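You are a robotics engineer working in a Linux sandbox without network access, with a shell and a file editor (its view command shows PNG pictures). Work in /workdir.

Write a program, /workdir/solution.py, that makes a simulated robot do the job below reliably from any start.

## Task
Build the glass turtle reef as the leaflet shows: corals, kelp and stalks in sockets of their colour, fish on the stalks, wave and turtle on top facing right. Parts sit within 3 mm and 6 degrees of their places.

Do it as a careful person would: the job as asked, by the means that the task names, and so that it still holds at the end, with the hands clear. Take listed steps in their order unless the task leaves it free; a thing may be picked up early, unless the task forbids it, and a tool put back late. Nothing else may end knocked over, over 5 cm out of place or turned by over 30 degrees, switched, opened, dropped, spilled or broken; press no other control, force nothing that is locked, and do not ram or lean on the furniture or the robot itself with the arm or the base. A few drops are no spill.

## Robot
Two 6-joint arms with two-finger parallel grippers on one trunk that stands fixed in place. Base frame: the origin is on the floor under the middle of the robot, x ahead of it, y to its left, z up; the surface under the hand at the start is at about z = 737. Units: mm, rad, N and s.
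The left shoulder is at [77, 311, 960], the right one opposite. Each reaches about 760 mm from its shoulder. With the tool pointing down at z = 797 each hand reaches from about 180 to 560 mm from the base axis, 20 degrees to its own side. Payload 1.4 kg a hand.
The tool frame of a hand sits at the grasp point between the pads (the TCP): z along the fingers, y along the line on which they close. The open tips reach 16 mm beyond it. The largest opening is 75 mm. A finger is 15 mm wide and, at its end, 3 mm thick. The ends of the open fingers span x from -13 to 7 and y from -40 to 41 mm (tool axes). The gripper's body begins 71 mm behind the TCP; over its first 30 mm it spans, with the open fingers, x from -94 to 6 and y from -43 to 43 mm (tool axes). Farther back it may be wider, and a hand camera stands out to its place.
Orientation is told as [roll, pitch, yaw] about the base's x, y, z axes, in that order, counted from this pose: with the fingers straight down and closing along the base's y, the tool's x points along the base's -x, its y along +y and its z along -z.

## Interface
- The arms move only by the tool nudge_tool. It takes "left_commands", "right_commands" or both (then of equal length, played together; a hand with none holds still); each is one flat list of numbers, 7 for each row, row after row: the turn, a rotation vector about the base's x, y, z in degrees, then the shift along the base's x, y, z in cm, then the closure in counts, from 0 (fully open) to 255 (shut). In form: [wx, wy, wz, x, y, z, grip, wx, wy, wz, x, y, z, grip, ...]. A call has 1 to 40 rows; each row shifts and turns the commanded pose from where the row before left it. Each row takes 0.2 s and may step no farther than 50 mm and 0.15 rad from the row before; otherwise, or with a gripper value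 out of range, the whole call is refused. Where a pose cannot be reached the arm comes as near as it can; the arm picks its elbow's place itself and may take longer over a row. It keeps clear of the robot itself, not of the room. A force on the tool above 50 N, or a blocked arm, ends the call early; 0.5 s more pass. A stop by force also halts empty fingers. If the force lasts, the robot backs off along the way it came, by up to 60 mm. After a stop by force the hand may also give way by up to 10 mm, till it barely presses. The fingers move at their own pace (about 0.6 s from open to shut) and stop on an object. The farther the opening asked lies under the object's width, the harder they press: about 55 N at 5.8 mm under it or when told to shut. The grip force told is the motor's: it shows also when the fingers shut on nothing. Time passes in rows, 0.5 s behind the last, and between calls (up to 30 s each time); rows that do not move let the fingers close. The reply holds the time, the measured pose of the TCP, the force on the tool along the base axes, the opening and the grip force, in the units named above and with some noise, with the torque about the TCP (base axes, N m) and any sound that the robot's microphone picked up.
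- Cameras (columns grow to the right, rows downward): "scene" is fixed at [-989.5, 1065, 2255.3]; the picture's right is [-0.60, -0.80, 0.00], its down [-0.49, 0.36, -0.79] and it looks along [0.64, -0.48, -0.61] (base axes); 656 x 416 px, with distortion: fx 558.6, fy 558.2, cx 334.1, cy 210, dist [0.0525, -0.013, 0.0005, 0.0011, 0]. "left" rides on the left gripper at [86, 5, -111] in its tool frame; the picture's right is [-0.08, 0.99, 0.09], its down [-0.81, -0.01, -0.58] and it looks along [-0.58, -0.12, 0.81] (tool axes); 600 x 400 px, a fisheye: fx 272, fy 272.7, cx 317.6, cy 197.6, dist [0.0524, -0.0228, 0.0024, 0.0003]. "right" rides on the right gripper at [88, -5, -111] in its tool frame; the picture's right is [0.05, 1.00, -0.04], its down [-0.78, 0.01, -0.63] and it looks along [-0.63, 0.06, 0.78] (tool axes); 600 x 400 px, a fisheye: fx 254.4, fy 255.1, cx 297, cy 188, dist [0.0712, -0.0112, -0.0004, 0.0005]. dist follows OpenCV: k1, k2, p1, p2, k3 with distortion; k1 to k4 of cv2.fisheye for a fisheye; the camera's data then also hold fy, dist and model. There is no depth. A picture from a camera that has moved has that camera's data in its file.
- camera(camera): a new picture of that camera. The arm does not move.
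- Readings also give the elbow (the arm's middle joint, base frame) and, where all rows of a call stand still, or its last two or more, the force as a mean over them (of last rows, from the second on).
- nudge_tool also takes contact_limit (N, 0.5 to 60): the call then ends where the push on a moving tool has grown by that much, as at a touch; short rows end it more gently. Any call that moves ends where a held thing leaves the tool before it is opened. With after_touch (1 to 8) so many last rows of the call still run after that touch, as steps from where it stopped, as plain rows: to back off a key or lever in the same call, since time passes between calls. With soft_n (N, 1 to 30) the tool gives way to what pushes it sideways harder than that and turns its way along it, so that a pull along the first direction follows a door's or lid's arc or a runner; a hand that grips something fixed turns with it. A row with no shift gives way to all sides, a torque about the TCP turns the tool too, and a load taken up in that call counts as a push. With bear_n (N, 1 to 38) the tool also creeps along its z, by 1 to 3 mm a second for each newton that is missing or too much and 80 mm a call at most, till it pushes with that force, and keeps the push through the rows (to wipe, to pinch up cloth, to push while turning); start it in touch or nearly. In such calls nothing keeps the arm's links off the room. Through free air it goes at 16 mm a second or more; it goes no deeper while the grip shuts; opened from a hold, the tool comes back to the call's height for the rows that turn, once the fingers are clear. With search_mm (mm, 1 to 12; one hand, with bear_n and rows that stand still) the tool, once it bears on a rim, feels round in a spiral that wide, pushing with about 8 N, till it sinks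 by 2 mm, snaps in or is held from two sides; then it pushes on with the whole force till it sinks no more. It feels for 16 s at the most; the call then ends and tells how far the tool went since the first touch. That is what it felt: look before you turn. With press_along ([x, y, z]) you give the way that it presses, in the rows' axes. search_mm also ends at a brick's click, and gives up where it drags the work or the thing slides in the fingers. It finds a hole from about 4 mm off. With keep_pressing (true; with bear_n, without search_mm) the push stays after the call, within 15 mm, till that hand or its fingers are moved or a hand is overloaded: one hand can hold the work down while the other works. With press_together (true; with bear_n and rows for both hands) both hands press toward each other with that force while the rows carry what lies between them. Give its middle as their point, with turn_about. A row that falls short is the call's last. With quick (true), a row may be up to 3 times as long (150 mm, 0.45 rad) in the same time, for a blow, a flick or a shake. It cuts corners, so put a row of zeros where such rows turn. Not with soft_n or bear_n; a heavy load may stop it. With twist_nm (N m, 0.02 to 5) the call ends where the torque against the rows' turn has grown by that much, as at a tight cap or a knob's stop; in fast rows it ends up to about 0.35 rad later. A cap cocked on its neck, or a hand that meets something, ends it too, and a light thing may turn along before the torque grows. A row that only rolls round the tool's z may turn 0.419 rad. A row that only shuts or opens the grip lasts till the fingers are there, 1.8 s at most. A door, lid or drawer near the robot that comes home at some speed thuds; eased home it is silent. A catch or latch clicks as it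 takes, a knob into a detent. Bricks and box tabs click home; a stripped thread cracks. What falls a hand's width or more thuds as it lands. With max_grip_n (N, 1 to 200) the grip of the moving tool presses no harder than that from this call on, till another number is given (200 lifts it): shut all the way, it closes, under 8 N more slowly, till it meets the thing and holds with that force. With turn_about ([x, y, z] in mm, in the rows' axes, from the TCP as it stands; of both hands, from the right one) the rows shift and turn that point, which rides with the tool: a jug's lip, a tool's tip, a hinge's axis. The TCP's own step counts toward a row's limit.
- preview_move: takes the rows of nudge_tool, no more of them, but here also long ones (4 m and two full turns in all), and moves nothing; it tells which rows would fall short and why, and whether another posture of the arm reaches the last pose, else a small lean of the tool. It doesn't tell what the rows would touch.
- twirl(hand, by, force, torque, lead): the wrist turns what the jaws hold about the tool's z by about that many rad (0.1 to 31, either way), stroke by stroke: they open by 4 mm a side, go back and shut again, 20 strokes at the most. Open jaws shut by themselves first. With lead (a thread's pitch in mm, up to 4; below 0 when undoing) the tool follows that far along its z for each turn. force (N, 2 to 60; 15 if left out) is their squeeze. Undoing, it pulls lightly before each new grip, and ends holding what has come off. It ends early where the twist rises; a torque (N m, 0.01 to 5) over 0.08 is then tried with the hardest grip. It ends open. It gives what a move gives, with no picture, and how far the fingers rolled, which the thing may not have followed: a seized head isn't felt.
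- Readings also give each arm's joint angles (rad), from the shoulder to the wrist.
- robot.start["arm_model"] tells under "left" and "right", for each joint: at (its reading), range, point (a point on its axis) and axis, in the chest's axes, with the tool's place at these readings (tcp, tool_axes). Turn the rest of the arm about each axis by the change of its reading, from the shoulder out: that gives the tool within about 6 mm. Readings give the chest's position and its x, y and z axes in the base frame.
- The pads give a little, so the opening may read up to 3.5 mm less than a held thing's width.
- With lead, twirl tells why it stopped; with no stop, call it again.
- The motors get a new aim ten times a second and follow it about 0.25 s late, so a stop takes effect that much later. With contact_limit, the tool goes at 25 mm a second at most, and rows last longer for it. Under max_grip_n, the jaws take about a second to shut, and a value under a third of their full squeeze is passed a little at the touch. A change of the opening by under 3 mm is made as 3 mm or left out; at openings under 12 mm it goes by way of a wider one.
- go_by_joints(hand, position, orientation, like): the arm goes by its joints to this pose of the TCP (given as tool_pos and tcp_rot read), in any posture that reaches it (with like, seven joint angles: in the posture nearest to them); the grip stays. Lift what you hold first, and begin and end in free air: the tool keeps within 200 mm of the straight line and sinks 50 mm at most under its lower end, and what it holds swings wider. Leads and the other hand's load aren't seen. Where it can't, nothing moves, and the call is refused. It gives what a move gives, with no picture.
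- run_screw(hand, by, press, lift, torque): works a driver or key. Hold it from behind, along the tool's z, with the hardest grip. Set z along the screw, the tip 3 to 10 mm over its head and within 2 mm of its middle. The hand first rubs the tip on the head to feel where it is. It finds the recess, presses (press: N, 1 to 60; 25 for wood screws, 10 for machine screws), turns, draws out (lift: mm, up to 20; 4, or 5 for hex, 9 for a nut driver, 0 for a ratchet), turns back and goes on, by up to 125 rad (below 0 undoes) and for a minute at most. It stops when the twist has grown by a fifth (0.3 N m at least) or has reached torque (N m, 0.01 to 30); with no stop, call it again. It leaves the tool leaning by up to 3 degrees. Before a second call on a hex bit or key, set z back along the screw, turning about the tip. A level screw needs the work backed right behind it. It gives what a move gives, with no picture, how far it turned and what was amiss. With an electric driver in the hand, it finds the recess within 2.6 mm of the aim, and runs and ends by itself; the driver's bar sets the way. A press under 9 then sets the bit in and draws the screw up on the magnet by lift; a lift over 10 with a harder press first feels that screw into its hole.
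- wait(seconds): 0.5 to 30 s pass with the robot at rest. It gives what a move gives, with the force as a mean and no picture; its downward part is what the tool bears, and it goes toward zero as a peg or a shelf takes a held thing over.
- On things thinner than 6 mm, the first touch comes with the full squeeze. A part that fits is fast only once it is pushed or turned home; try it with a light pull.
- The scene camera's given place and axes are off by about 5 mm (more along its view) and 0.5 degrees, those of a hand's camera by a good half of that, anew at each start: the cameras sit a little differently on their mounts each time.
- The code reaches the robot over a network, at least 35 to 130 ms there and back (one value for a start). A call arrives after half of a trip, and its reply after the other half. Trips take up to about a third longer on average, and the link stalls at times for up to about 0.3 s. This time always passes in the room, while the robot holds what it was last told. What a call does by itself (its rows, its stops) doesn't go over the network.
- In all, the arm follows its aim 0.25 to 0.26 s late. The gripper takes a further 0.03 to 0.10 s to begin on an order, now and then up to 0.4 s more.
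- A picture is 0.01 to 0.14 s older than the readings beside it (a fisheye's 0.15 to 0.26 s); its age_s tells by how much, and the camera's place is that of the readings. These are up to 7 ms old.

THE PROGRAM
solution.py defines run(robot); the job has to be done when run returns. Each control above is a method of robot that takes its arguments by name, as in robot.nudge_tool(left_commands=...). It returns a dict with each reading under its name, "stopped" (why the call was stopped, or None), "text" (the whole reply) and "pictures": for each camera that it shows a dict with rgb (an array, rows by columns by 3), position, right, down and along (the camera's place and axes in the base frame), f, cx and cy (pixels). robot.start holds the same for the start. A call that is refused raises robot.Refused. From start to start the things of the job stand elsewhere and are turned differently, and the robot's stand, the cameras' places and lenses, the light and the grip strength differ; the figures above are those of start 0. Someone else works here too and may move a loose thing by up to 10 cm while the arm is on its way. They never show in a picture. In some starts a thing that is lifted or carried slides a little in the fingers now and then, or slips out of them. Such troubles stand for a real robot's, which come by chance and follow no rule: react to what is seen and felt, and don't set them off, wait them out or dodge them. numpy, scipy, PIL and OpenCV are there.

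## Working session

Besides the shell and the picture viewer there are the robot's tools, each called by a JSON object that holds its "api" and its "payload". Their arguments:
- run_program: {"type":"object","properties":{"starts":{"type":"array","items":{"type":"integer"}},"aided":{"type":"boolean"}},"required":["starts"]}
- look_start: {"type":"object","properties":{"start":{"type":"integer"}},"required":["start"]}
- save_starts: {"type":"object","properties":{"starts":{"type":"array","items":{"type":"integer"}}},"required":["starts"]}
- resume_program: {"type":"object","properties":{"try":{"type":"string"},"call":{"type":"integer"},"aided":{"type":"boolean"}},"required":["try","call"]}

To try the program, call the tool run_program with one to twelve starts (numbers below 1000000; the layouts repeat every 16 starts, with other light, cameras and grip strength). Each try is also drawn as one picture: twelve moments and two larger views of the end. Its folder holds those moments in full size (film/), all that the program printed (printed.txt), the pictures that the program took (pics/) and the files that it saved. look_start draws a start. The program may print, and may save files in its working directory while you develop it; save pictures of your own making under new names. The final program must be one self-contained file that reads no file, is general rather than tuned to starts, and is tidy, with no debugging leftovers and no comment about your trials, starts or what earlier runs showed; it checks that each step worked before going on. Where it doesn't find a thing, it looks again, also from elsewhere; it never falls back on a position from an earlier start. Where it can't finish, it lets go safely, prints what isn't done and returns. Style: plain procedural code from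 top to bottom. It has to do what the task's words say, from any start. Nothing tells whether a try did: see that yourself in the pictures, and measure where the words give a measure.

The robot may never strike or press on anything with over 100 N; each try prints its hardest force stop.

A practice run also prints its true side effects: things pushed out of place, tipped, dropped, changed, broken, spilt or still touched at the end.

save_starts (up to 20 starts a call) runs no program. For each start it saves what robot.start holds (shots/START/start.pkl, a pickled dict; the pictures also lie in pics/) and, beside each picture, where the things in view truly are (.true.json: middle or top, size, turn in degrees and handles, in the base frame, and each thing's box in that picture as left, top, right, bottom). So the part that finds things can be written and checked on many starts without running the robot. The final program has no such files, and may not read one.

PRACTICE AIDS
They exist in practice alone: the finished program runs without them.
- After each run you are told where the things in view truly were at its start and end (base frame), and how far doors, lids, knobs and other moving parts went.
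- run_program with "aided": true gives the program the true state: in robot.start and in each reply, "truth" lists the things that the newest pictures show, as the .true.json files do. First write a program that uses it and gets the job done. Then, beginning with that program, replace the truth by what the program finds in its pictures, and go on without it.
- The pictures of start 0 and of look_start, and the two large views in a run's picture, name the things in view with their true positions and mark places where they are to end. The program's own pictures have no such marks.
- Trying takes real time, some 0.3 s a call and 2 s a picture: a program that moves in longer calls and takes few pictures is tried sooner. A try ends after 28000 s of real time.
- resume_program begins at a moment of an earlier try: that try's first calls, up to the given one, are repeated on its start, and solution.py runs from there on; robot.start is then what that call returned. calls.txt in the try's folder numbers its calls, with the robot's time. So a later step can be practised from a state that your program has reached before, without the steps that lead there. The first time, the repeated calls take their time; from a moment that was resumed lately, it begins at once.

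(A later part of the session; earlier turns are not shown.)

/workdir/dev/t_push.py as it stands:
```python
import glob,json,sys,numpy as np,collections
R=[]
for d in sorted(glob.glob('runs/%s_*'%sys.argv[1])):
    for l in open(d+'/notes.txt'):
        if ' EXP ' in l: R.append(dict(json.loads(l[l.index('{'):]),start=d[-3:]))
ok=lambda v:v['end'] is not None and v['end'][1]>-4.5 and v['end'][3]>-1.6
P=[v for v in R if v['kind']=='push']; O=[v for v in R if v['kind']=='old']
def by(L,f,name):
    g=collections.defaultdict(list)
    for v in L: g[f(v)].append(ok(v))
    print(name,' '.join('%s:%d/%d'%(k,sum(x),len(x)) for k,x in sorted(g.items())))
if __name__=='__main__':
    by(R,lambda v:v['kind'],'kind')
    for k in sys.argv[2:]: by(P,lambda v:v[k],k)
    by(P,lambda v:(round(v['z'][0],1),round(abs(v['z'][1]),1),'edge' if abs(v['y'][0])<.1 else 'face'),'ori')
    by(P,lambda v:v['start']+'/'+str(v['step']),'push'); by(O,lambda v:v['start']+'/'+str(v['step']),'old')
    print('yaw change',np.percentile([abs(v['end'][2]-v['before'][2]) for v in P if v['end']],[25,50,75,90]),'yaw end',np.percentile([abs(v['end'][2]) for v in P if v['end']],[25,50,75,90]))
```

```bash
cd /workdir && wc -l src/*.py && cat src/z_run.py && cat src/j_handle.py
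```

```text
   172 src/a_geom.py
    68 src/b_kit.py
   125 src/b_parts.py
   124 src/c_state.py
   204 src/d_see.py
   417 src/e_find.py
    88 src/f_move.py
   240 src/g_plan.py
   102 src/h_survey.py
   181 src/i_grip.py
   228 src/j_handle.py
   152 src/z_run.py
  2101 total


# ---------------------------------------------------------------- the job

STEPS = leaflet()
SETBACKS = 5
MOST_SHIFT, MOST_TURN = 3.0, np.radians(6)
MOST_LEAN = 2.2  # a stalk that leans farther toward its fish's tail creeps over


def entry_of(step):
    """Where the foot of this step's part enters."""
    return pose(STEPS[step][1][:3, :3], STEPS[step][1][:3, 3] * size())


def steps_left():
    return [step for step in range(len(STEPS)) if all(thing["goal"] != step for thing in JOB["things"])]


def misfit(thing, entry):
    """How far a thing is from sitting in this entry, in tolerances."""
    if thing["pose"] is None or thing["hand"]:
        return np.inf
    miss = difference(thing["pose"], sunk(thing, entry))
    angle = np.arccos(min(thing["pose"][2, 2], 1)) if thing["kind"] in PEGS else np.linalg.norm(miss[:3])
    lean = -miss[3:] @ entry[:3, 0] if on_stalk(thing) else 0
    return max(np.linalg.norm(miss[3:]) / MOST_SHIFT, angle / MOST_TURN, lean / MOST_LEAN)


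def make_move(thing, entry, move):
    """Makes the next move of a plan, and notes the tool's pose if it fails, so that the next plan tries another."""
    hand = move.get("hand", thing["hand"])
    tool = move.get("place", thing["pose"]) @ (move["grip"] if "grip" in move else inverse(thing["seat"]))
    if "place" in move:
        done = pass_over(thing, move) if "grip" in move else put(hand, thing, move["place"])
    elif on_stalk(thing) and misfit(thing, entry) < 3.2:
        done = take(hand, thing, move["grip"], move["width"])
        if done:
            views = measure_held(hand, thing, middle_of(thing))
            done = stand_upright(hand, thing, sunk(thing, entry), [view["hand"] for view in views] or [hand])
    else:
        done = take(hand, thing, move["grip"], move["width"]) and lift(hand, thing)
    if not done:
        note("FAILED", thing["kind"], hand)  # DEV
        thing["misses"] += 1
        JOB["failures"].append((hand, tool))


def bring(things, entry, may_clear=True):
    """Works till one of these like things is seen to sit in the entry. Gives that thing, or None."""
    before = steps_left()
    for attempt in range(24):
        if not find_lost() or steps_left() != before:
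            break
        best = min(things, key=lambda thing: misfit(thing, entry))
        if misfit(best, entry) < min(0.72 + 0.025 * attempt, 1):
            return best
        choice = [thing for thing in things if thing["hand"] or np.linalg.norm((thing["pose"] - entry)[:3, 3]) < 20] or things
        cost, move, thing = min((next_move(thing, entry) + (thing,) for thing in choice), key=lambda plan: plan[0])
        note("PLAN", JOB.get("step"), thing["kind"], "%.1f" % cost, thing["pose"][:3, 3], move and [move.get("hand"), move.get("width"), move.get("final"), move["place"][:3, 3] if "place" in move else ""])  # DEV
        checkpoint()  # DEV
        if thing["vague"] and not thing["hand"]:
            inspect(thing)
        elif np.isfinite(cost) and not (thing["hand"] and thing["misses"] > 5):
            make_move(thing, entry, move)
        elif thing["hand"]:
            set_down(thing["hand"], entry)
        elif may_clear and clear_round(thing, entry):
            continue
        elif move:
            make_move(thing, entry, move)
        else:
            inspect(choice[attempt % len(choice)])
            if attempt > 2:
                break
    return None


def clear_round(thing, entry):
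    """Brings a loose part that keeps the hands from this thing to a stand. True if that worked."""
    loose = [other for other in known_things(thing) if other["goal"] is None]
    for other in sorted(loose, key=lambda other: np.linalg.norm(middle_of(other) - middle_of(thing)))[:3]:
        where = other["pose"]
        for stand in sorted(stands_for(other), key=lambda stand: -np.linalg.norm(stand[:3, 3] - middle_of(thing)))[:2]:
            other["pose"] = sunk(other, stand)
            helps = np.isfinite(next_move(thing, entry)[0])
            other["pose"] = where
            if helps and np.isfinite(next_move(other, stand)[0]):
                return bring([other], stand, False) is not None
    return False


def build_in(step):
    """Does one step of the leaflet. True if its part then sits in its place."""
    JOB["step"] = step  # DEV
    for hand in HANDS:
        if ARM[hand]["held"] and ARM[hand]["held"]["kind"] != STEPS[step][0]:
            set_down(hand)
    spare = [thing for thing in JOB["things"] if thing["kind"] == STEPS[step][0] and thing["goal"] is None]
    thing = bring(spare, entry_of(step))
    if thing:
        thing["goal"] = step
    note("STEP", step, thing is not None)  # DEV
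    return thing is not None


def check_reef():
    """Looks at the reef from all round; a part that no longer sits in its place counts as not built in.

    A fish or a turtle in its place vouches for the stalk or the wave under it.
    """
    views, vouched = [], []
    for hand, side in zip(HANDS, (1, -1)):
        park(other_hand(hand))
        views += look_at(hand, (-20, 20 * side, 90), 200, slope=0.7)
        for fish in filter(on_stalk, known_things()):
            if fish["pose"][1, 3] * side > -20:
                views += look_at(hand, middle_of(fish), 170, views[-1:], fish, 0.6)
    for thing in known_things()[::-1]:
        step = thing["goal"]
        if views and step not in vouched and confirm(thing, views) and misfit(thing, entry_of(step)) > 0.8:
            inspect(thing)
            thing["goal"] = step if misfit(thing, entry_of(step)) < 1 else None
        bearer = bearer_at(entry_of(step), thing)
        if bearer and thing["goal"] is not None:
            vouched.append(bearer["goal"])
    return not steps_left()


def run(robot):
    begin(robot)
    try:
        views = find_board()
        if not views:
            print("Not done: the kit's board was not found.")
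            return
        views = look_round(views)
        learn_colours(views)
        find_things(views)
        for _ in range(SETBACKS):
            while steps_left() and build_in(steps_left()[0]):
                pass
            if not steps_left() and check_reef():
                break
        for hand in HANDS:
            set_down(hand)
            park(hand)
    except robot.Refused as refusal:
        print("The robot refused a move:", refusal)
    missing = [STEPS[step][0] for step in steps_left()]
    print("Not done, or not seen in place: " + ", ".join(missing) if missing else "The reef is built.")
    note("END", missing)  # DEV


# ---------------------------------------------------------------- taking and setting down

HOVER = 12.0
# For each part: how many taps seek its opening, their spacing, and the circles in which it is stirred if it sticks.
SEEKING = dict(dict.fromkeys(PEGS, (5, 1.0, (2.5, 4))), fish=(7, 0.5, ()), wave=(8, 0.6, (1.5, 2)), turtle=(7, 0.55, (2, 3)))


def go_near(hand, tool, way, may_park=True):
    goal, room = motor_joints(hand, shifted(tool, way))
    return room > -0.01 and travel(hand, goal, may_park=may_park)


def draw_back(hand):
    """Opens the fingers a little and draws the hand back along them."""
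    thing, ARM[hand]["held"] = ARM[hand]["held"], None
    if thing:
        thing["hand"] = None
    if ARM[hand]["grip"] == counts(0):
        grip(hand, max(opening(hand) + SPREAD, 17))
    glide(hand, shifted(tool_now(hand), -BACK_OFF * tool_now(hand)[:3, 2]), 7, 3)


def take(hand, thing, hold, width):
    """Takes a thing from where it rests, or from the other hand. True if this hand then holds it."""
    giver, tool = thing["hand"], thing["pose"] @ hold
    way = -BACK_OFF * tool[:3, 2]
    ARM[hand]["grip"] = counts(width + SPREAD)
    if not go_near(hand, tool, way, not giver) or thing["pose"] is None or not (confirm(thing, [look(hand)]) or giver):
        return False
    change, tool = difference(thing["pose"] @ hold, tool), thing["pose"] @ hold
    if (np.linalg.norm(change[3:]) > 8 or np.linalg.norm(change[:3]) > 0.25
            or not in_reach(hand, line(ARM[hand]["command"], motor_pose(hand, tool), 12))):
        return False
    if np.linalg.norm(change[3:]) > 2 or np.linalg.norm(change[:3]) > 0.08:
        glide(hand, shifted(tool, way), rest=0)
    spot = apply(tool, PAD)
    if not (glide(hand, tool, 6, contact_limit=20) and settle(hand, tool, spot, 1.0) < 3 and thing["hand"] == giver):
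        draw_back(hand)
        thing["vague"] = True
        return False
    grip(hand, 0, max_grip_n=15)
    note("TAKE", thing["kind"], hand, "gap %.1f of %.1f" % (opening(hand), width), "lean %.0f" % np.degrees(np.arccos(min(1, -tool[2, 2]))), apply(hold, PAD))  # DEV
    if abs(opening(hand) - width) > (5 if thing["kind"] == "wave" else 3.5) or thing["pose"] is None:
        grip(hand, max(opening(hand), width) + SPREAD)
        draw_back(hand)
        thing["vague"] = True
        return False
    seat = inverse(tool_now(hand)) @ thing["pose"]
    seat[1, 3] -= apply(inverse(tool_now(hand)), spot)[1]
    if giver:
        ARM[giver]["held"] = None
    thing.update(hand=hand, seat=seat, width=opening(hand), goal=None, misses=0)
    ARM[hand]["held"] = thing
    grip(hand, 0, max_grip_n=40)
    if giver:
        draw_back(giver)
    return thing["hand"] == hand


def lift(hand, thing):
    """Raises a thing; one that lies at or under the edge of the robot's platform is first drawn away from there."""
    for _ in range(9):
        if thing["hand"] and np.vstack(hulls_of(thing, inverse(board_from_base()) @ thing["pose"]))[:, 0].min() < PLATFORM[-1, 0] + 10:
            play(hand, [shifted(ARM[hand]["command"], (5, 0, 1))], 0)
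    start = ARM[hand]["command"]
    free = shifted(start, EZ * (DEPTHS[thing["kind"]] + 5))
    play(hand, line(start, free, 4) + line(free, shifted(start, EZ * 32), 10))
    return thing["hand"] == hand


def measure_held(hand, thing, spot):
    """Finds how the thing sits in the fingers, with both hands' cameras. Gives the pictures if that worked."""
    views, wave, least = [look(hand)], thing["kind"] == "wave", LEAST_SHARE[thing["kind"]]
    for last in (False, True):
        views += look_at(other_hand(hand), spot, 170 if wave else 120, views, thing, 0.5)
        if thing["hand"] != hand:
            return []
        pads, fits, slide = tool_now(hand) @ pose(None, PAD), [], np.clip(abs(opening(hand) - thing["width"]), 2, 8)
        spreads = [0.06, 0.035 if thing["kind"] == "fish" else 0.08, 0.05, slide, 0.6, slide]
        for swing in (0, 0.25, -0.25, 0.5, -0.5, 0.8, -0.8):
            if not fits or last and fits[0][2] < least + 0.07:
                guess = swung(pads[:3, 3], pads[:3, 1] * swing) @ thing["pose"]
                fits.append(fit_thing(thing, guess, views, doubt_about(guess, pads, spreads)))
        place, doubt, share = max(fits, key=lambda fit: fit[2] + 0.08 * (fit is fits[0]))
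        note("HELD" if last or share > least and doubt[3, 3] + doubt[4, 4] < 1 and not (wave or thing["misses"]) else "held", thing["kind"], len(views), "share %.2f" % share, "sd %.1f" % np.sqrt(doubt[3, 3] + doubt[4, 4]), difference(place, thing["pose"]) * [57, 57, 57, 1, 1, 1])  # DEV
        if share > least and (last or doubt[3, 3] + doubt[4, 4] < 1 and not (wave or thing["misses"])):
            thing.update(pose=place, seat=inverse(tool_now(hand)) @ place, width=opening(hand))
            return views
    return []


def steer(hand, thing, spot):
    """Brings a held thing's foot down to a spot in short steps, each of which makes up for the joints' friction.

    False if something keeps it from there.
    """
    for k in range(9):
        if thing["hand"] != hand:
            return False
        miss = spot - thing["pose"][:3, 3]
        if -0.7 < miss[2] < 1.2 and np.linalg.norm(miss[:2]) < 0.45 + 0.05 * k:
            return True
        step = np.r_[np.clip(0.7 * miss[:2], -2, 2), max(miss[2], -1.5) * (not 0 < miss[2] < 1.2)]
        play(hand, [shifted(ARM[hand]["command"], step @ board_from_base(hand)[:3, :3])], 0)
    return thing["hand"] == hand and np.linalg.norm(spot - thing["pose"][:3, 3]) < 5


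def lower(hand, thing, entry):
    """Lowers a held thing step by step, stirring it where it sticks, till something bears it."""
    arm, stirs, floor = ARM[hand], list(SEEKING[thing["kind"]][2]), sunk(thing, entry)[2, 3]
    sag, load = arm["command"][2, 3] - read_pose(hand)[2, 3], JOB["reading"][hand + "_wrist_force"][2]
    while thing["hand"] == hand and thing["pose"][2, 3] > floor - 4:
        aim, height = arm["command"], thing["pose"][2, 3]
        push, force = read_pose(hand)[2, 3] + sag - aim[2, 3], JOB["reading"][hand + "_wrist_force"][2] - load
        if push < 7 and force < 4.5:
            path = line(aim, shifted(aim, -EZ * np.clip(9 - push, 2, 4.5 if floor + 4 < height < entry[2, 3] - 2 else 3)), 1.8)
        elif stirs and floor + 2 < height < entry[2, 3] + (-1.5 if thing["kind"] == "wave" else 3):
            radius = stirs.pop(0)
            path = [shifted(aim, radius * turn(EZ * k * np.pi / 3)[0]) for k in range(7)] + [aim]
        else:
            break
        if not play(hand, path):
            break


def feel_in(hand, thing, entry):
    """Taps the thing's foot round the opening till it goes in, and pushes it on. True if it went in."""
    (taps, pitch, _), arm, depth = SEEKING[thing["kind"]], ARM[hand], DEPTHS[thing["kind"]] * size()
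    first = JOB["random"].uniform(0, 2 * np.pi)
    glide(hand, shifted(entry, 6.5 * EZ) @ inverse(thing["seat"]), 3)
    for k in range(taps):
        if not steer(hand, thing, entry[:3, 3] + pitch * np.sqrt(k) * turn(EZ * (first + 2.4 * k))[0] + 1.5 * EZ):
            break
        at = thing["hand"] and thing["pose"][:3, 3] - entry[:3, 3]  # DEV
        above = arm["command"]
        lower(hand, thing, entry)
        if thing["hand"] != hand:
            return False
        note("TAP", thing["kind"], k, at, thing["pose"][:3, 3] - entry[:3, 3], JOB["reading"][hand + "_wrist_force"])  # DEV
        if 0.6 * depth < entry[2, 3] - thing["pose"][2, 3] < depth + 4:
            return True
        play(hand, line(arm["command"], shifted(above, 8 * EZ), 4) + [shifted(above, 5 * EZ), shifted(above, 3 * EZ)])
    play(hand, line(arm["command"], shifted(read_pose(hand), HOVER * EZ), 10))
    return False


def put(hand, thing, place):
    """Sets a held thing into a socket, on a stalk or on a stand. True if it is seen to sit there."""
    entry = shifted(place, EZ * DEPTHS[thing["kind"]] * size())
    before = thing["seat"]
    if not go_near(hand, entry @ inverse(before), EZ * HOVER) or thing["hand"] != hand:
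        return False
    views = measure_held(hand, thing, entry[:3, 3] + EZ * (HOVER + 40 * (thing["kind"] == "wave")))
    change = difference(inverse(thing["seat"]), inverse(before))
    if not views or np.linalg.norm(change[3:]) > 5 or np.linalg.norm(change[:3]) > 0.15:
        return False
    bearer, watchers = bearer_at(entry, thing), sorted({view["hand"] for view in views})
    if bearer and not confirm(bearer, views) or not feel_in(hand, thing, entry_on(bearer, entry) if bearer else entry):
        return False
    if bearer and thing["kind"] == "fish":
        return stand_upright(hand, thing, place, watchers)
    play(hand, [read_pose(hand)])
    if thing["hand"] != hand:
        return False
    draw_back(hand)
    thing["pose"] = place
    return confirm(thing, [look(watcher) for watcher in watchers])


def stand_upright(hand, thing, place, watchers):
    """Lets go of a fish on its stalk. True if it is seen there afterwards.

    A fish is tail-heavy and tips its loose stalk. Rocking it forward first slides the stalk's foot back against
    the socket's wall, which then props it.
    """
    for angle in (0.12, 0.003):
        aim = swung(np.r_[place[:2, 3], STALK_PIVOT], place[:3, 1] * angle) @ place @ pose(turn(EY * 0.01))
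        glide(hand, shifted(aim @ inverse(thing["seat"]), 1.5 * EZ), 1.5)
        settle(hand, aim @ inverse(thing["seat"]), aim[:3, 3], 0.8)
    views = [look(watcher) for watcher in watchers]
    if thing["hand"] == hand and confirm(thing, views):
        settle(hand, aim @ inverse(thing["seat"]), aim[:3, 3], 0.6)
    note("UPRIGHT", thing["pose"] is not None and difference(thing["pose"], place) * [57, 57, 57, 1, 1, 1])  # DEV
    draw_back(hand)
    return thing["pose"] is not None and confirm(thing, [look(watcher) for watcher in watchers])


def entry_on(bearer, entry):
    """Where a fish goes on this stalk, or the turtle into this wave."""
    if bearer["kind"] == "wave":
        return bearer["pose"] @ pose(None, SADDLE * size())
    return pose(entry[:3, :3], apply(bearer["pose"], EZ * STALK_LENGTH * size()))


def bearer_at(entry, thing):
    """The stalk or the wave on which a thing is to sit, if any."""
    kind = dict(fish="stalk", turtle="wave").get(thing["kind"])
    return next((other for other in known_things() if other["kind"] == kind
                 and np.linalg.norm(other["pose"][:2, 3] - entry[:2, 3]) < 10), None)


def pass_over(thing, move):
    """Holds a thing out to the other hand, which takes it."""
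    giver = thing["hand"]
    if go_near(giver, move["place"] @ inverse(thing["seat"]), 0 * EZ) and thing["hand"] == giver:
        return measure_held(giver, thing, middle_of(thing)) and take(move["hand"], thing, move["grip"], move["width"])
    return False


def set_down(hand, entry=None):
    """Lays what a hand holds on the mat, if it can in a place from which there is a way to the entry."""
    for _ in range(3):
        thing = ARM[hand]["held"]
        if not thing:
            break
        maps, h, options = obstacles(thing), HANDS.index(hand), []
        for place in patches_for(thing):
            costs, tools = rate(thing, place, inverse(thing["seat"])[None], np.array([opening(hand)]), maps, loose=True)
            options += [(costs[h, 0], tools[h, 0], place)] * int(np.isfinite(costs[h, 0]))
        options.sort(key=lambda option: option[0])
        useful = (option for option in options[:15] if entry is None or np.isfinite(cost_from(thing, option[2], entry)))
        tool = next(useful, options[0])[1] if options else None
        if options and go_near(hand, tool, 20 * EZ) and thing["hand"] == hand:
            glide(hand, tool, 2, contact_limit=8)
            draw_back(hand)
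            lose(thing)
```

```bash
cd /workdir && sed -i "s/^ok=.*/ok=lambda v:v['end'] is not None and v['end'][1]>-4.5 and abs(v['end'][3])<1.6/" dev/t_push.py && python3 dev/t_push.py 029 fwd gap nose && python3 - <<'E'
import sys
sys.argv=['','029']; __name__='x'
exec(open('dev/t_push.py').read())
for v in P[:70]:
    print(v['start'],v['step'],v['fwd'],v['gap'],v['nose'],'B',v['before'][1:4],'|',' '.join('(%.1f>%.1f/%.0f)'%(s[0][0],s[1][3],s[1][1]) for s in v['steps']),'E',v['end'] and v['end'][1:4],ok(v))
E
```

```text
kind old:9/14 push:138/170 tip:0/113
fwd 4.5:61/79 6.5:77/91
gap 4.0:72/78 10.0:66/92
nose 0.0:49/57 1.5:24/33 3.0:30/38 4.5:35/42
ori (0.0, 0.0, 'face'):13/14 (-0.0, 0.3, 'face'):17/25 (0.0, 0.5, 'face'):33/45 (0.0, 0.7, 'face'):58/68 (0.0, 0.9, 'face'):17/18
push 172/15:5/5 172/16:8/8 172/17:9/9 173/15:0/4 173/16:5/8 173/17:3/3 174/15:6/6 174/16:4/7 174/17:6/9 175/15:7/7 175/16:8/8 175/17:4/6 181/15:1/4 181/16:5/11 181/17:11/11 182/15:6/8 182/16:7/8 182/17:5/7 184/15:7/7 184/16:6/7 184/17:8/8 186/15:6/6 186/16:6/6 186/17:5/7
old 172/15:1/2 172/17:1/1 173/15:0/1 173/17:2/2 174/15:1/1 174/16:0/1 181/16:0/1 184/16:1/2 186/15:3/3
yaw change [1.175 2.14  4.305 7.883] yaw end [ 1.25   2.615  6.43  10.482]
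172 17 6.5 10.0 4.5 B [-9.86, -0.72, -2.67] | (10.3>4.3/9) (1.5>-0.0/-1) E [-1.74, -7.66, -0.25] True
172 17 4.5 10.0 0.0 B [-1.74, -7.66, -0.25] | (8.6>4.0/4) (-4.6>0.3/-3) E [-0.41, -5.69, -0.28] True
172 17 4.5 10.0 4.5 B [-0.41, -5.69, -0.28] | (9.3>4.4/4) (-0.4>4.0/2) (-1.7>-0.6/-2) E [-1.68, -6.15, 0.33] True
172 17 4.5 4.0 4.5 B [-1.68, -6.15, 0.33] | (6.4>4.8/5) (3.2>3.8/3) (1.3>0.8/-0) E [-1.44, -5.71, -0.13] True
172 17 4.5 4.0 3.0 B [-1.44, -5.71, -0.13] | (7.8>5.3/6) (0.1>0.2/-1) E [-1.63, -6.92, -0.01] True
172 15 6.5 10.0 1.5 B [1.22, -11.22, -5.85] | (10.9>5.7/8) (-1.6>0.1/-0) E [0.07, 9.09, 0.09] True
172 15 6.5 10.0 0.0 B [0.07, 9.09, 0.09] | (11.9>4.7/10) (-4.2>-0.1/-1) E [-0.84, 14.78, -0.03] True
172 16 6.5 4.0 4.5 B [-11.78, 0.54, -2.99] | (8.3>5.6/7) (2.8>2.4/3) (1.7>0.7/1) E [-0.45, -6.98, -0.27] True
172 16 6.5 10.0 1.5 B [-0.45, -6.98, -0.27] | (12.7>5.6/9) (-4.4>0.1/-0) E [-0.93, -14.89, 0.1] True
172 16 6.5 4.0 0.0 B [-11.18, 0.58, -2.7] | (8.1>5.3/8) (-1.4>-0.1/-1) E [-0.61, -11.43, -0.0] True
172 16 4.5 10.0 3.0 B [-0.61, -11.43, -0.0] | (10.7>4.6/6) (-2.9>0.2/-1) E [-0.96, -9.68, 0.36] True
172 17 6.5 4.0 3.0 B [-1.63, -6.92, -0.01] | (8.2>5.3/8) (1.4>0.7/0) E [-2.01, -3.65, 0.12] True
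172 17 6.5 10.0 4.5 B [-12.21, -2.81, -3.11] | (10.8>5.5/6) (-1.6>0.1/-1) E [-1.77, 1.51, 0.01] True
172 15 6.5 10.0 4.5 B [-11.18, -0.31, -3.19] | (12.2>5.1/12) (0.0>3.6/4) (-1.8>-0.2/-1) E [-0.26, 15.28, -0.24] True
172 15 4.5 4.0 1.5 B [-12.76, 2.41, -2.72] | (4.3>2.9/3) (1.4>0.7/0) E [-0.69, 0.32, 0.07] True
172 15 4.5 10.0 0.0 B [-11.24, -1.3, -3.0] | (11.0>3.9/5) (-4.8>1.4/2) (-6.4>0.7/-1) E [-0.4, 45.61, 0.68] True
172 16 6.5 4.0 1.5 B [-0.96, -9.68, 0.36] | (7.9>5.3/7) (0.4>0.1/-0) E [-0.64, -14.49, 0.08] True
172 16 4.5 4.0 0.0 B [-12.28, -2.29, -3.05] | (6.7>4.8/5) (-2.0>0.1/-1) E [-1.17, -0.76, 0.18] True
172 16 6.5 10.0 4.5 B [-11.43, -1.72, -3.2] | (10.7>5.6/6) (-0.0>-1.4/-2) E [-2.33, -11.71, -1.33] True
172 16 4.5 10.0 3.0 B [-2.33, -11.71, -1.33] | (9.3>3.9/3) (-1.9>1.6/1) (-3.1>1.6/2) (-4.7>0.1/-1) E [0.18, -12.95, -0.03] True
172 17 6.5 4.0 0.0 B [-11.72, -0.42, -3.59] | (8.0>5.3/7) (-2.0>0.2/-2) E [-1.74, 6.39, 0.14] True
172 17 4.5 10.0 4.5 B [-1.74, 6.39, 0.14] | (10.1>5.2/7) (-1.6>-0.1/-1) E [-1.58, 6.78, -0.01] True
173 16 4.5 10.0 0.0 B [-12.5, 0.81, -3.11] | (10.2>4.9/6) (-4.2>-0.2/-1) E [0.23, 1.25, -0.21] True
173 16 4.5 10.0 1.5 B [-11.91, 1.24, -3.27] | (9.7>5.4/0) (-4.1>-0.0/-1) E [-0.81, -1.24, 0.04] True
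173 16 4.5 4.0 3.0 B [-11.04, -0.92, -2.7] | (6.8>4.5/3) (2.3>0.8/1) E [-3.82, 1.03, -2.03] False
173 16 6.5 4.0 0.0 B [-3.82, 1.03, -2.03] | (8.4>6.6/4) (-1.5>-0.1/-1) E [-0.98, -1.5, -0.07] True
173 17 6.5 4.0 0.0 B [-11.01, -0.74, -3.09] | (7.4>5.1/4) (-1.7>-0.3/-1) E [-1.54, 0.69, -0.15] True
173 17 4.5 4.0 1.5 B [-11.91, -0.12, -3.3] | (4.9>3.1/3) (0.9>0.5/-1) E [-1.31, -1.94, 0.19] True
173 15 6.5 10.0 0.0 B [-11.65, 2.06, -3.35] | (10.5>5.4/6) (-3.0>-3.2/-10) E [-11.79, 6.04, -3.05] False
173 15 4.5 10.0 1.5 B [-11.79, 6.04, -3.05] | (7.7>3.0/3) (-2.5>-3.6/-8) E [-12.11, 4.22, -3.47] False
173 15 4.5 10.0 0.0 B [-12.11, 4.22, -3.47] | (9.4>4.3/5) (-4.2>-3.1/-10) E [-10.97, 1.25, -2.92] False
173 15 6.5 4.0 4.5 B [-12.19, 1.21, -3.53] | (8.2>-3.6/-12) (4.5>-3.6/-12) E [4.43, 2.48, 4.43] False
173 16 6.5 10.0 4.5 B [-10.77, -1.4, -3.12] | (10.9>5.5/3) (0.4>4.3/4) (-2.3>-3.2/-8) E [-7.23, -1.98, -3.34] False
173 16 6.5 4.0 3.0 B [-7.23, -1.98, -3.34] | (8.9>6.2/6) (0.7>0.6/-1) E [-1.03, 1.21, 0.76] True
173 16 6.5 10.0 3.0 B [-12.69, 0.9, -3.17] | (11.2>6.5/2) (-1.3>-3.7/-6) E [-11.94, -0.27, -3.32] False
173 16 4.5 4.0 1.5 B [-11.94, -0.27, -3.32] | (6.3>4.6/5) (0.8>0.2/-1) E [-0.42, 1.2, 0.43] True
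173 17 4.5 10.0 0.0 B [-11.9, -0.01, -3.34] | (9.1>4.7/1) (-4.8>-0.2/-1) E [-0.98, 2.87, -0.23] True
174 15 4.5 4.0 0.0 B [-12.12, 0.6, -2.97] | (8.0>6.1/4) (-0.8>-1.1/-0) E [-0.51, 2.24, -0.72] True
174 15 4.5 4.0 3.0 B [-10.9, -0.85, -3.19] | (6.9>5.4/2) (1.6>1.1/1) E [-0.24, 0.36, -0.06] True
174 17 4.5 10.0 0.0 B [-2.19, 0.55, -1.99] | (9.4>4.2/5) (-4.7>-2.2/-7) E [-5.42, -1.81, -2.37] False
174 17 6.5 10.0 1.5 B [-5.42, -1.81, -2.37] | (11.3>5.9/4) (-3.3>-3.4/-6) E [-5.82, 0.26, -3.58] False
174 17 6.5 10.0 4.5 B [-5.82, 0.26, -3.58] | (9.6>5.3/3) (0.9>-0.4/-1) E [-1.37, 0.4, -0.26] True
174 17 4.5 4.0 0.0 B [-12.48, 0.88, -3.21] | (6.4>4.3/5) (-1.9>0.0/-0) E [-0.2, 2.53, 0.08] True
174 16 4.5 10.0 3.0 B [-10.65, -1.76, -3.5] | (9.2>4.8/5) (-0.9>-1.9/-3) E [-3.46, -3.54, -1.93] False
174 16 4.5 10.0 4.5 B [-3.46, -3.54, -1.93] | (8.9>4.3/3) (0.7>-2.1/-3) E [-11.83, -1.79, -3.3] False
174 16 6.5 4.0 0.0 B [-11.83, -1.79, -3.3] | (8.0>4.6/11) (-1.1>-0.2/-1) E [-0.22, -2.57, -0.19] True
174 15 4.5 10.0 4.5 B [-11.76, 1.51, -3.29] | (7.8>3.8/1) (0.4>-0.7/-1) E [-1.24, -3.06, -0.67] True
174 15 6.5 4.0 1.5 B [-11.17, 0.57, -3.8] | (6.5>4.5/4) (-0.0>-0.2/-0) E [-1.06, 2.06, -0.09] True
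174 15 4.5 4.0 1.5 B [-11.76, 0.39, -3.49] | (4.7>3.7/0) (0.4>-0.6/-0) E [-1.2, -1.02, -0.74] True
174 17 6.5 10.0 3.0 B [-12.25, -0.14, -3.31] | (10.7>4.3/7) (-1.8>1.8/1) (-2.7>1.7/0) (-4.0>-0.4/-2) E [-1.46, -21.39, -0.51] True
174 17 6.5 10.0 3.0 B [-10.32, -1.37, -2.91] | (11.0>5.2/5) (-1.9>0.0/-1) E [-0.86, 5.53, -0.08] True
174 17 6.5 10.0 0.0 B [-0.86, 5.53, -0.08] | (11.1>5.3/7) (-4.8>-0.4/-1) E [-0.76, 10.35, -0.09] True
174 17 6.5 4.0 1.5 B [-0.76, 10.35, -0.09] | (9.1>5.6/7) (-1.4>-0.1/-1) E [-0.55, 9.26, -0.18] True
174 17 6.5 10.0 3.0 B [-0.55, 9.26, -0.18] | (11.3>5.6/7) (-2.3>-1.9/-3) E [-3.23, 10.45, -1.9] False
174 16 6.5 4.0 0.0 B [-12.62, -0.78, -3.11] | (6.8>5.4/2) (-1.6>-0.0/-0) E [-0.85, -0.69, 0.02] True
174 16 4.5 10.0 0.0 B [-11.87, 0.22, -3.26] | (7.8>3.9/4) (-4.7>-3.1/-12) E [-12.56, -1.02, -3.13] False
174 16 6.5 10.0 4.5 B [-12.56, -1.02, -3.13] | (10.5>5.3/8) (0.1>-1.6/-2) E [-2.25, -3.78, -1.53] True
174 16 4.5 4.0 3.0 B [-2.25, -3.78, -1.53] | (6.8>4.3/5) (0.9>-0.3/-0) E [-0.56, -3.37, -0.34] True
174 15 6.5 4.0 0.0 B [-11.07, -0.23, -3.31] | (7.3>5.4/2) (-0.7>-0.7/-0) E [-0.32, -1.46, -0.7] True
175 17 6.5 10.0 1.5 B [-11.37, 1.49, -2.68] | (11.3>5.9/4) (-3.2>-2.8/-12) E [-12.38, -3.48, -2.9] False
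175 17 4.5 10.0 1.5 B [-12.38, -3.48, -2.9] | (7.8>3.2/4) (-1.9>-1.2/-2) E [-2.66, -2.47, -1.32] True
175 17 4.5 4.0 4.5 B [-11.59, 2.53, -2.82] | (6.8>4.0/5) (4.2>1.8/2) (1.4>1.3/2) (-0.7>-0.9/-1) E [-0.88, -3.63, -0.97] True
175 16 6.5 10.0 0.0 B [-9.92, 0.67, -2.76] | (11.6>5.6/7) (-5.6>-0.3/-1) E [-0.65, 7.84, 0.27] True
175 16 6.5 10.0 4.5 B [-0.65, 7.84, 0.27] | (11.5>5.8/7) (0.3>0.2/-1) E [-0.78, 4.4, 0.2] True
175 16 4.5 10.0 0.0 B [-10.7, 1.91, -2.55] | (9.2>5.6/-0) (-4.1>-0.1/-1) E [-0.67, -2.28, 0.06] True
175 15 6.5 10.0 0.0 B [-11.58, 2.66, -3.56] | (10.8>5.3/4) (-3.8>0.0/-1) E [-0.5, 7.15, -0.08] True
175 15 4.5 4.0 0.0 B [-0.5, 7.15, -0.08] | (6.4>4.2/1) (-1.6>-0.7/-1) E [-0.49, -2.16, -0.65] True
175 15 6.5 10.0 3.0 B [-11.4, 1.77, -3.41] | (10.5>5.3/3) (-0.5>0.1/-0) E [-0.27, 1.65, 0.15] True
175 17 6.5 10.0 3.0 B [-10.77, 0.28, -2.53] | (11.2>6.0/3) (-1.4>-0.3/-1) E [-0.94, -9.62, -0.3] True
175 17 4.5 4.0 0.0 B [-0.94, -9.62, -0.3] | (5.1>3.6/3) (-1.0>0.1/-1) E [-1.66, -1.19, 0.05] True
```

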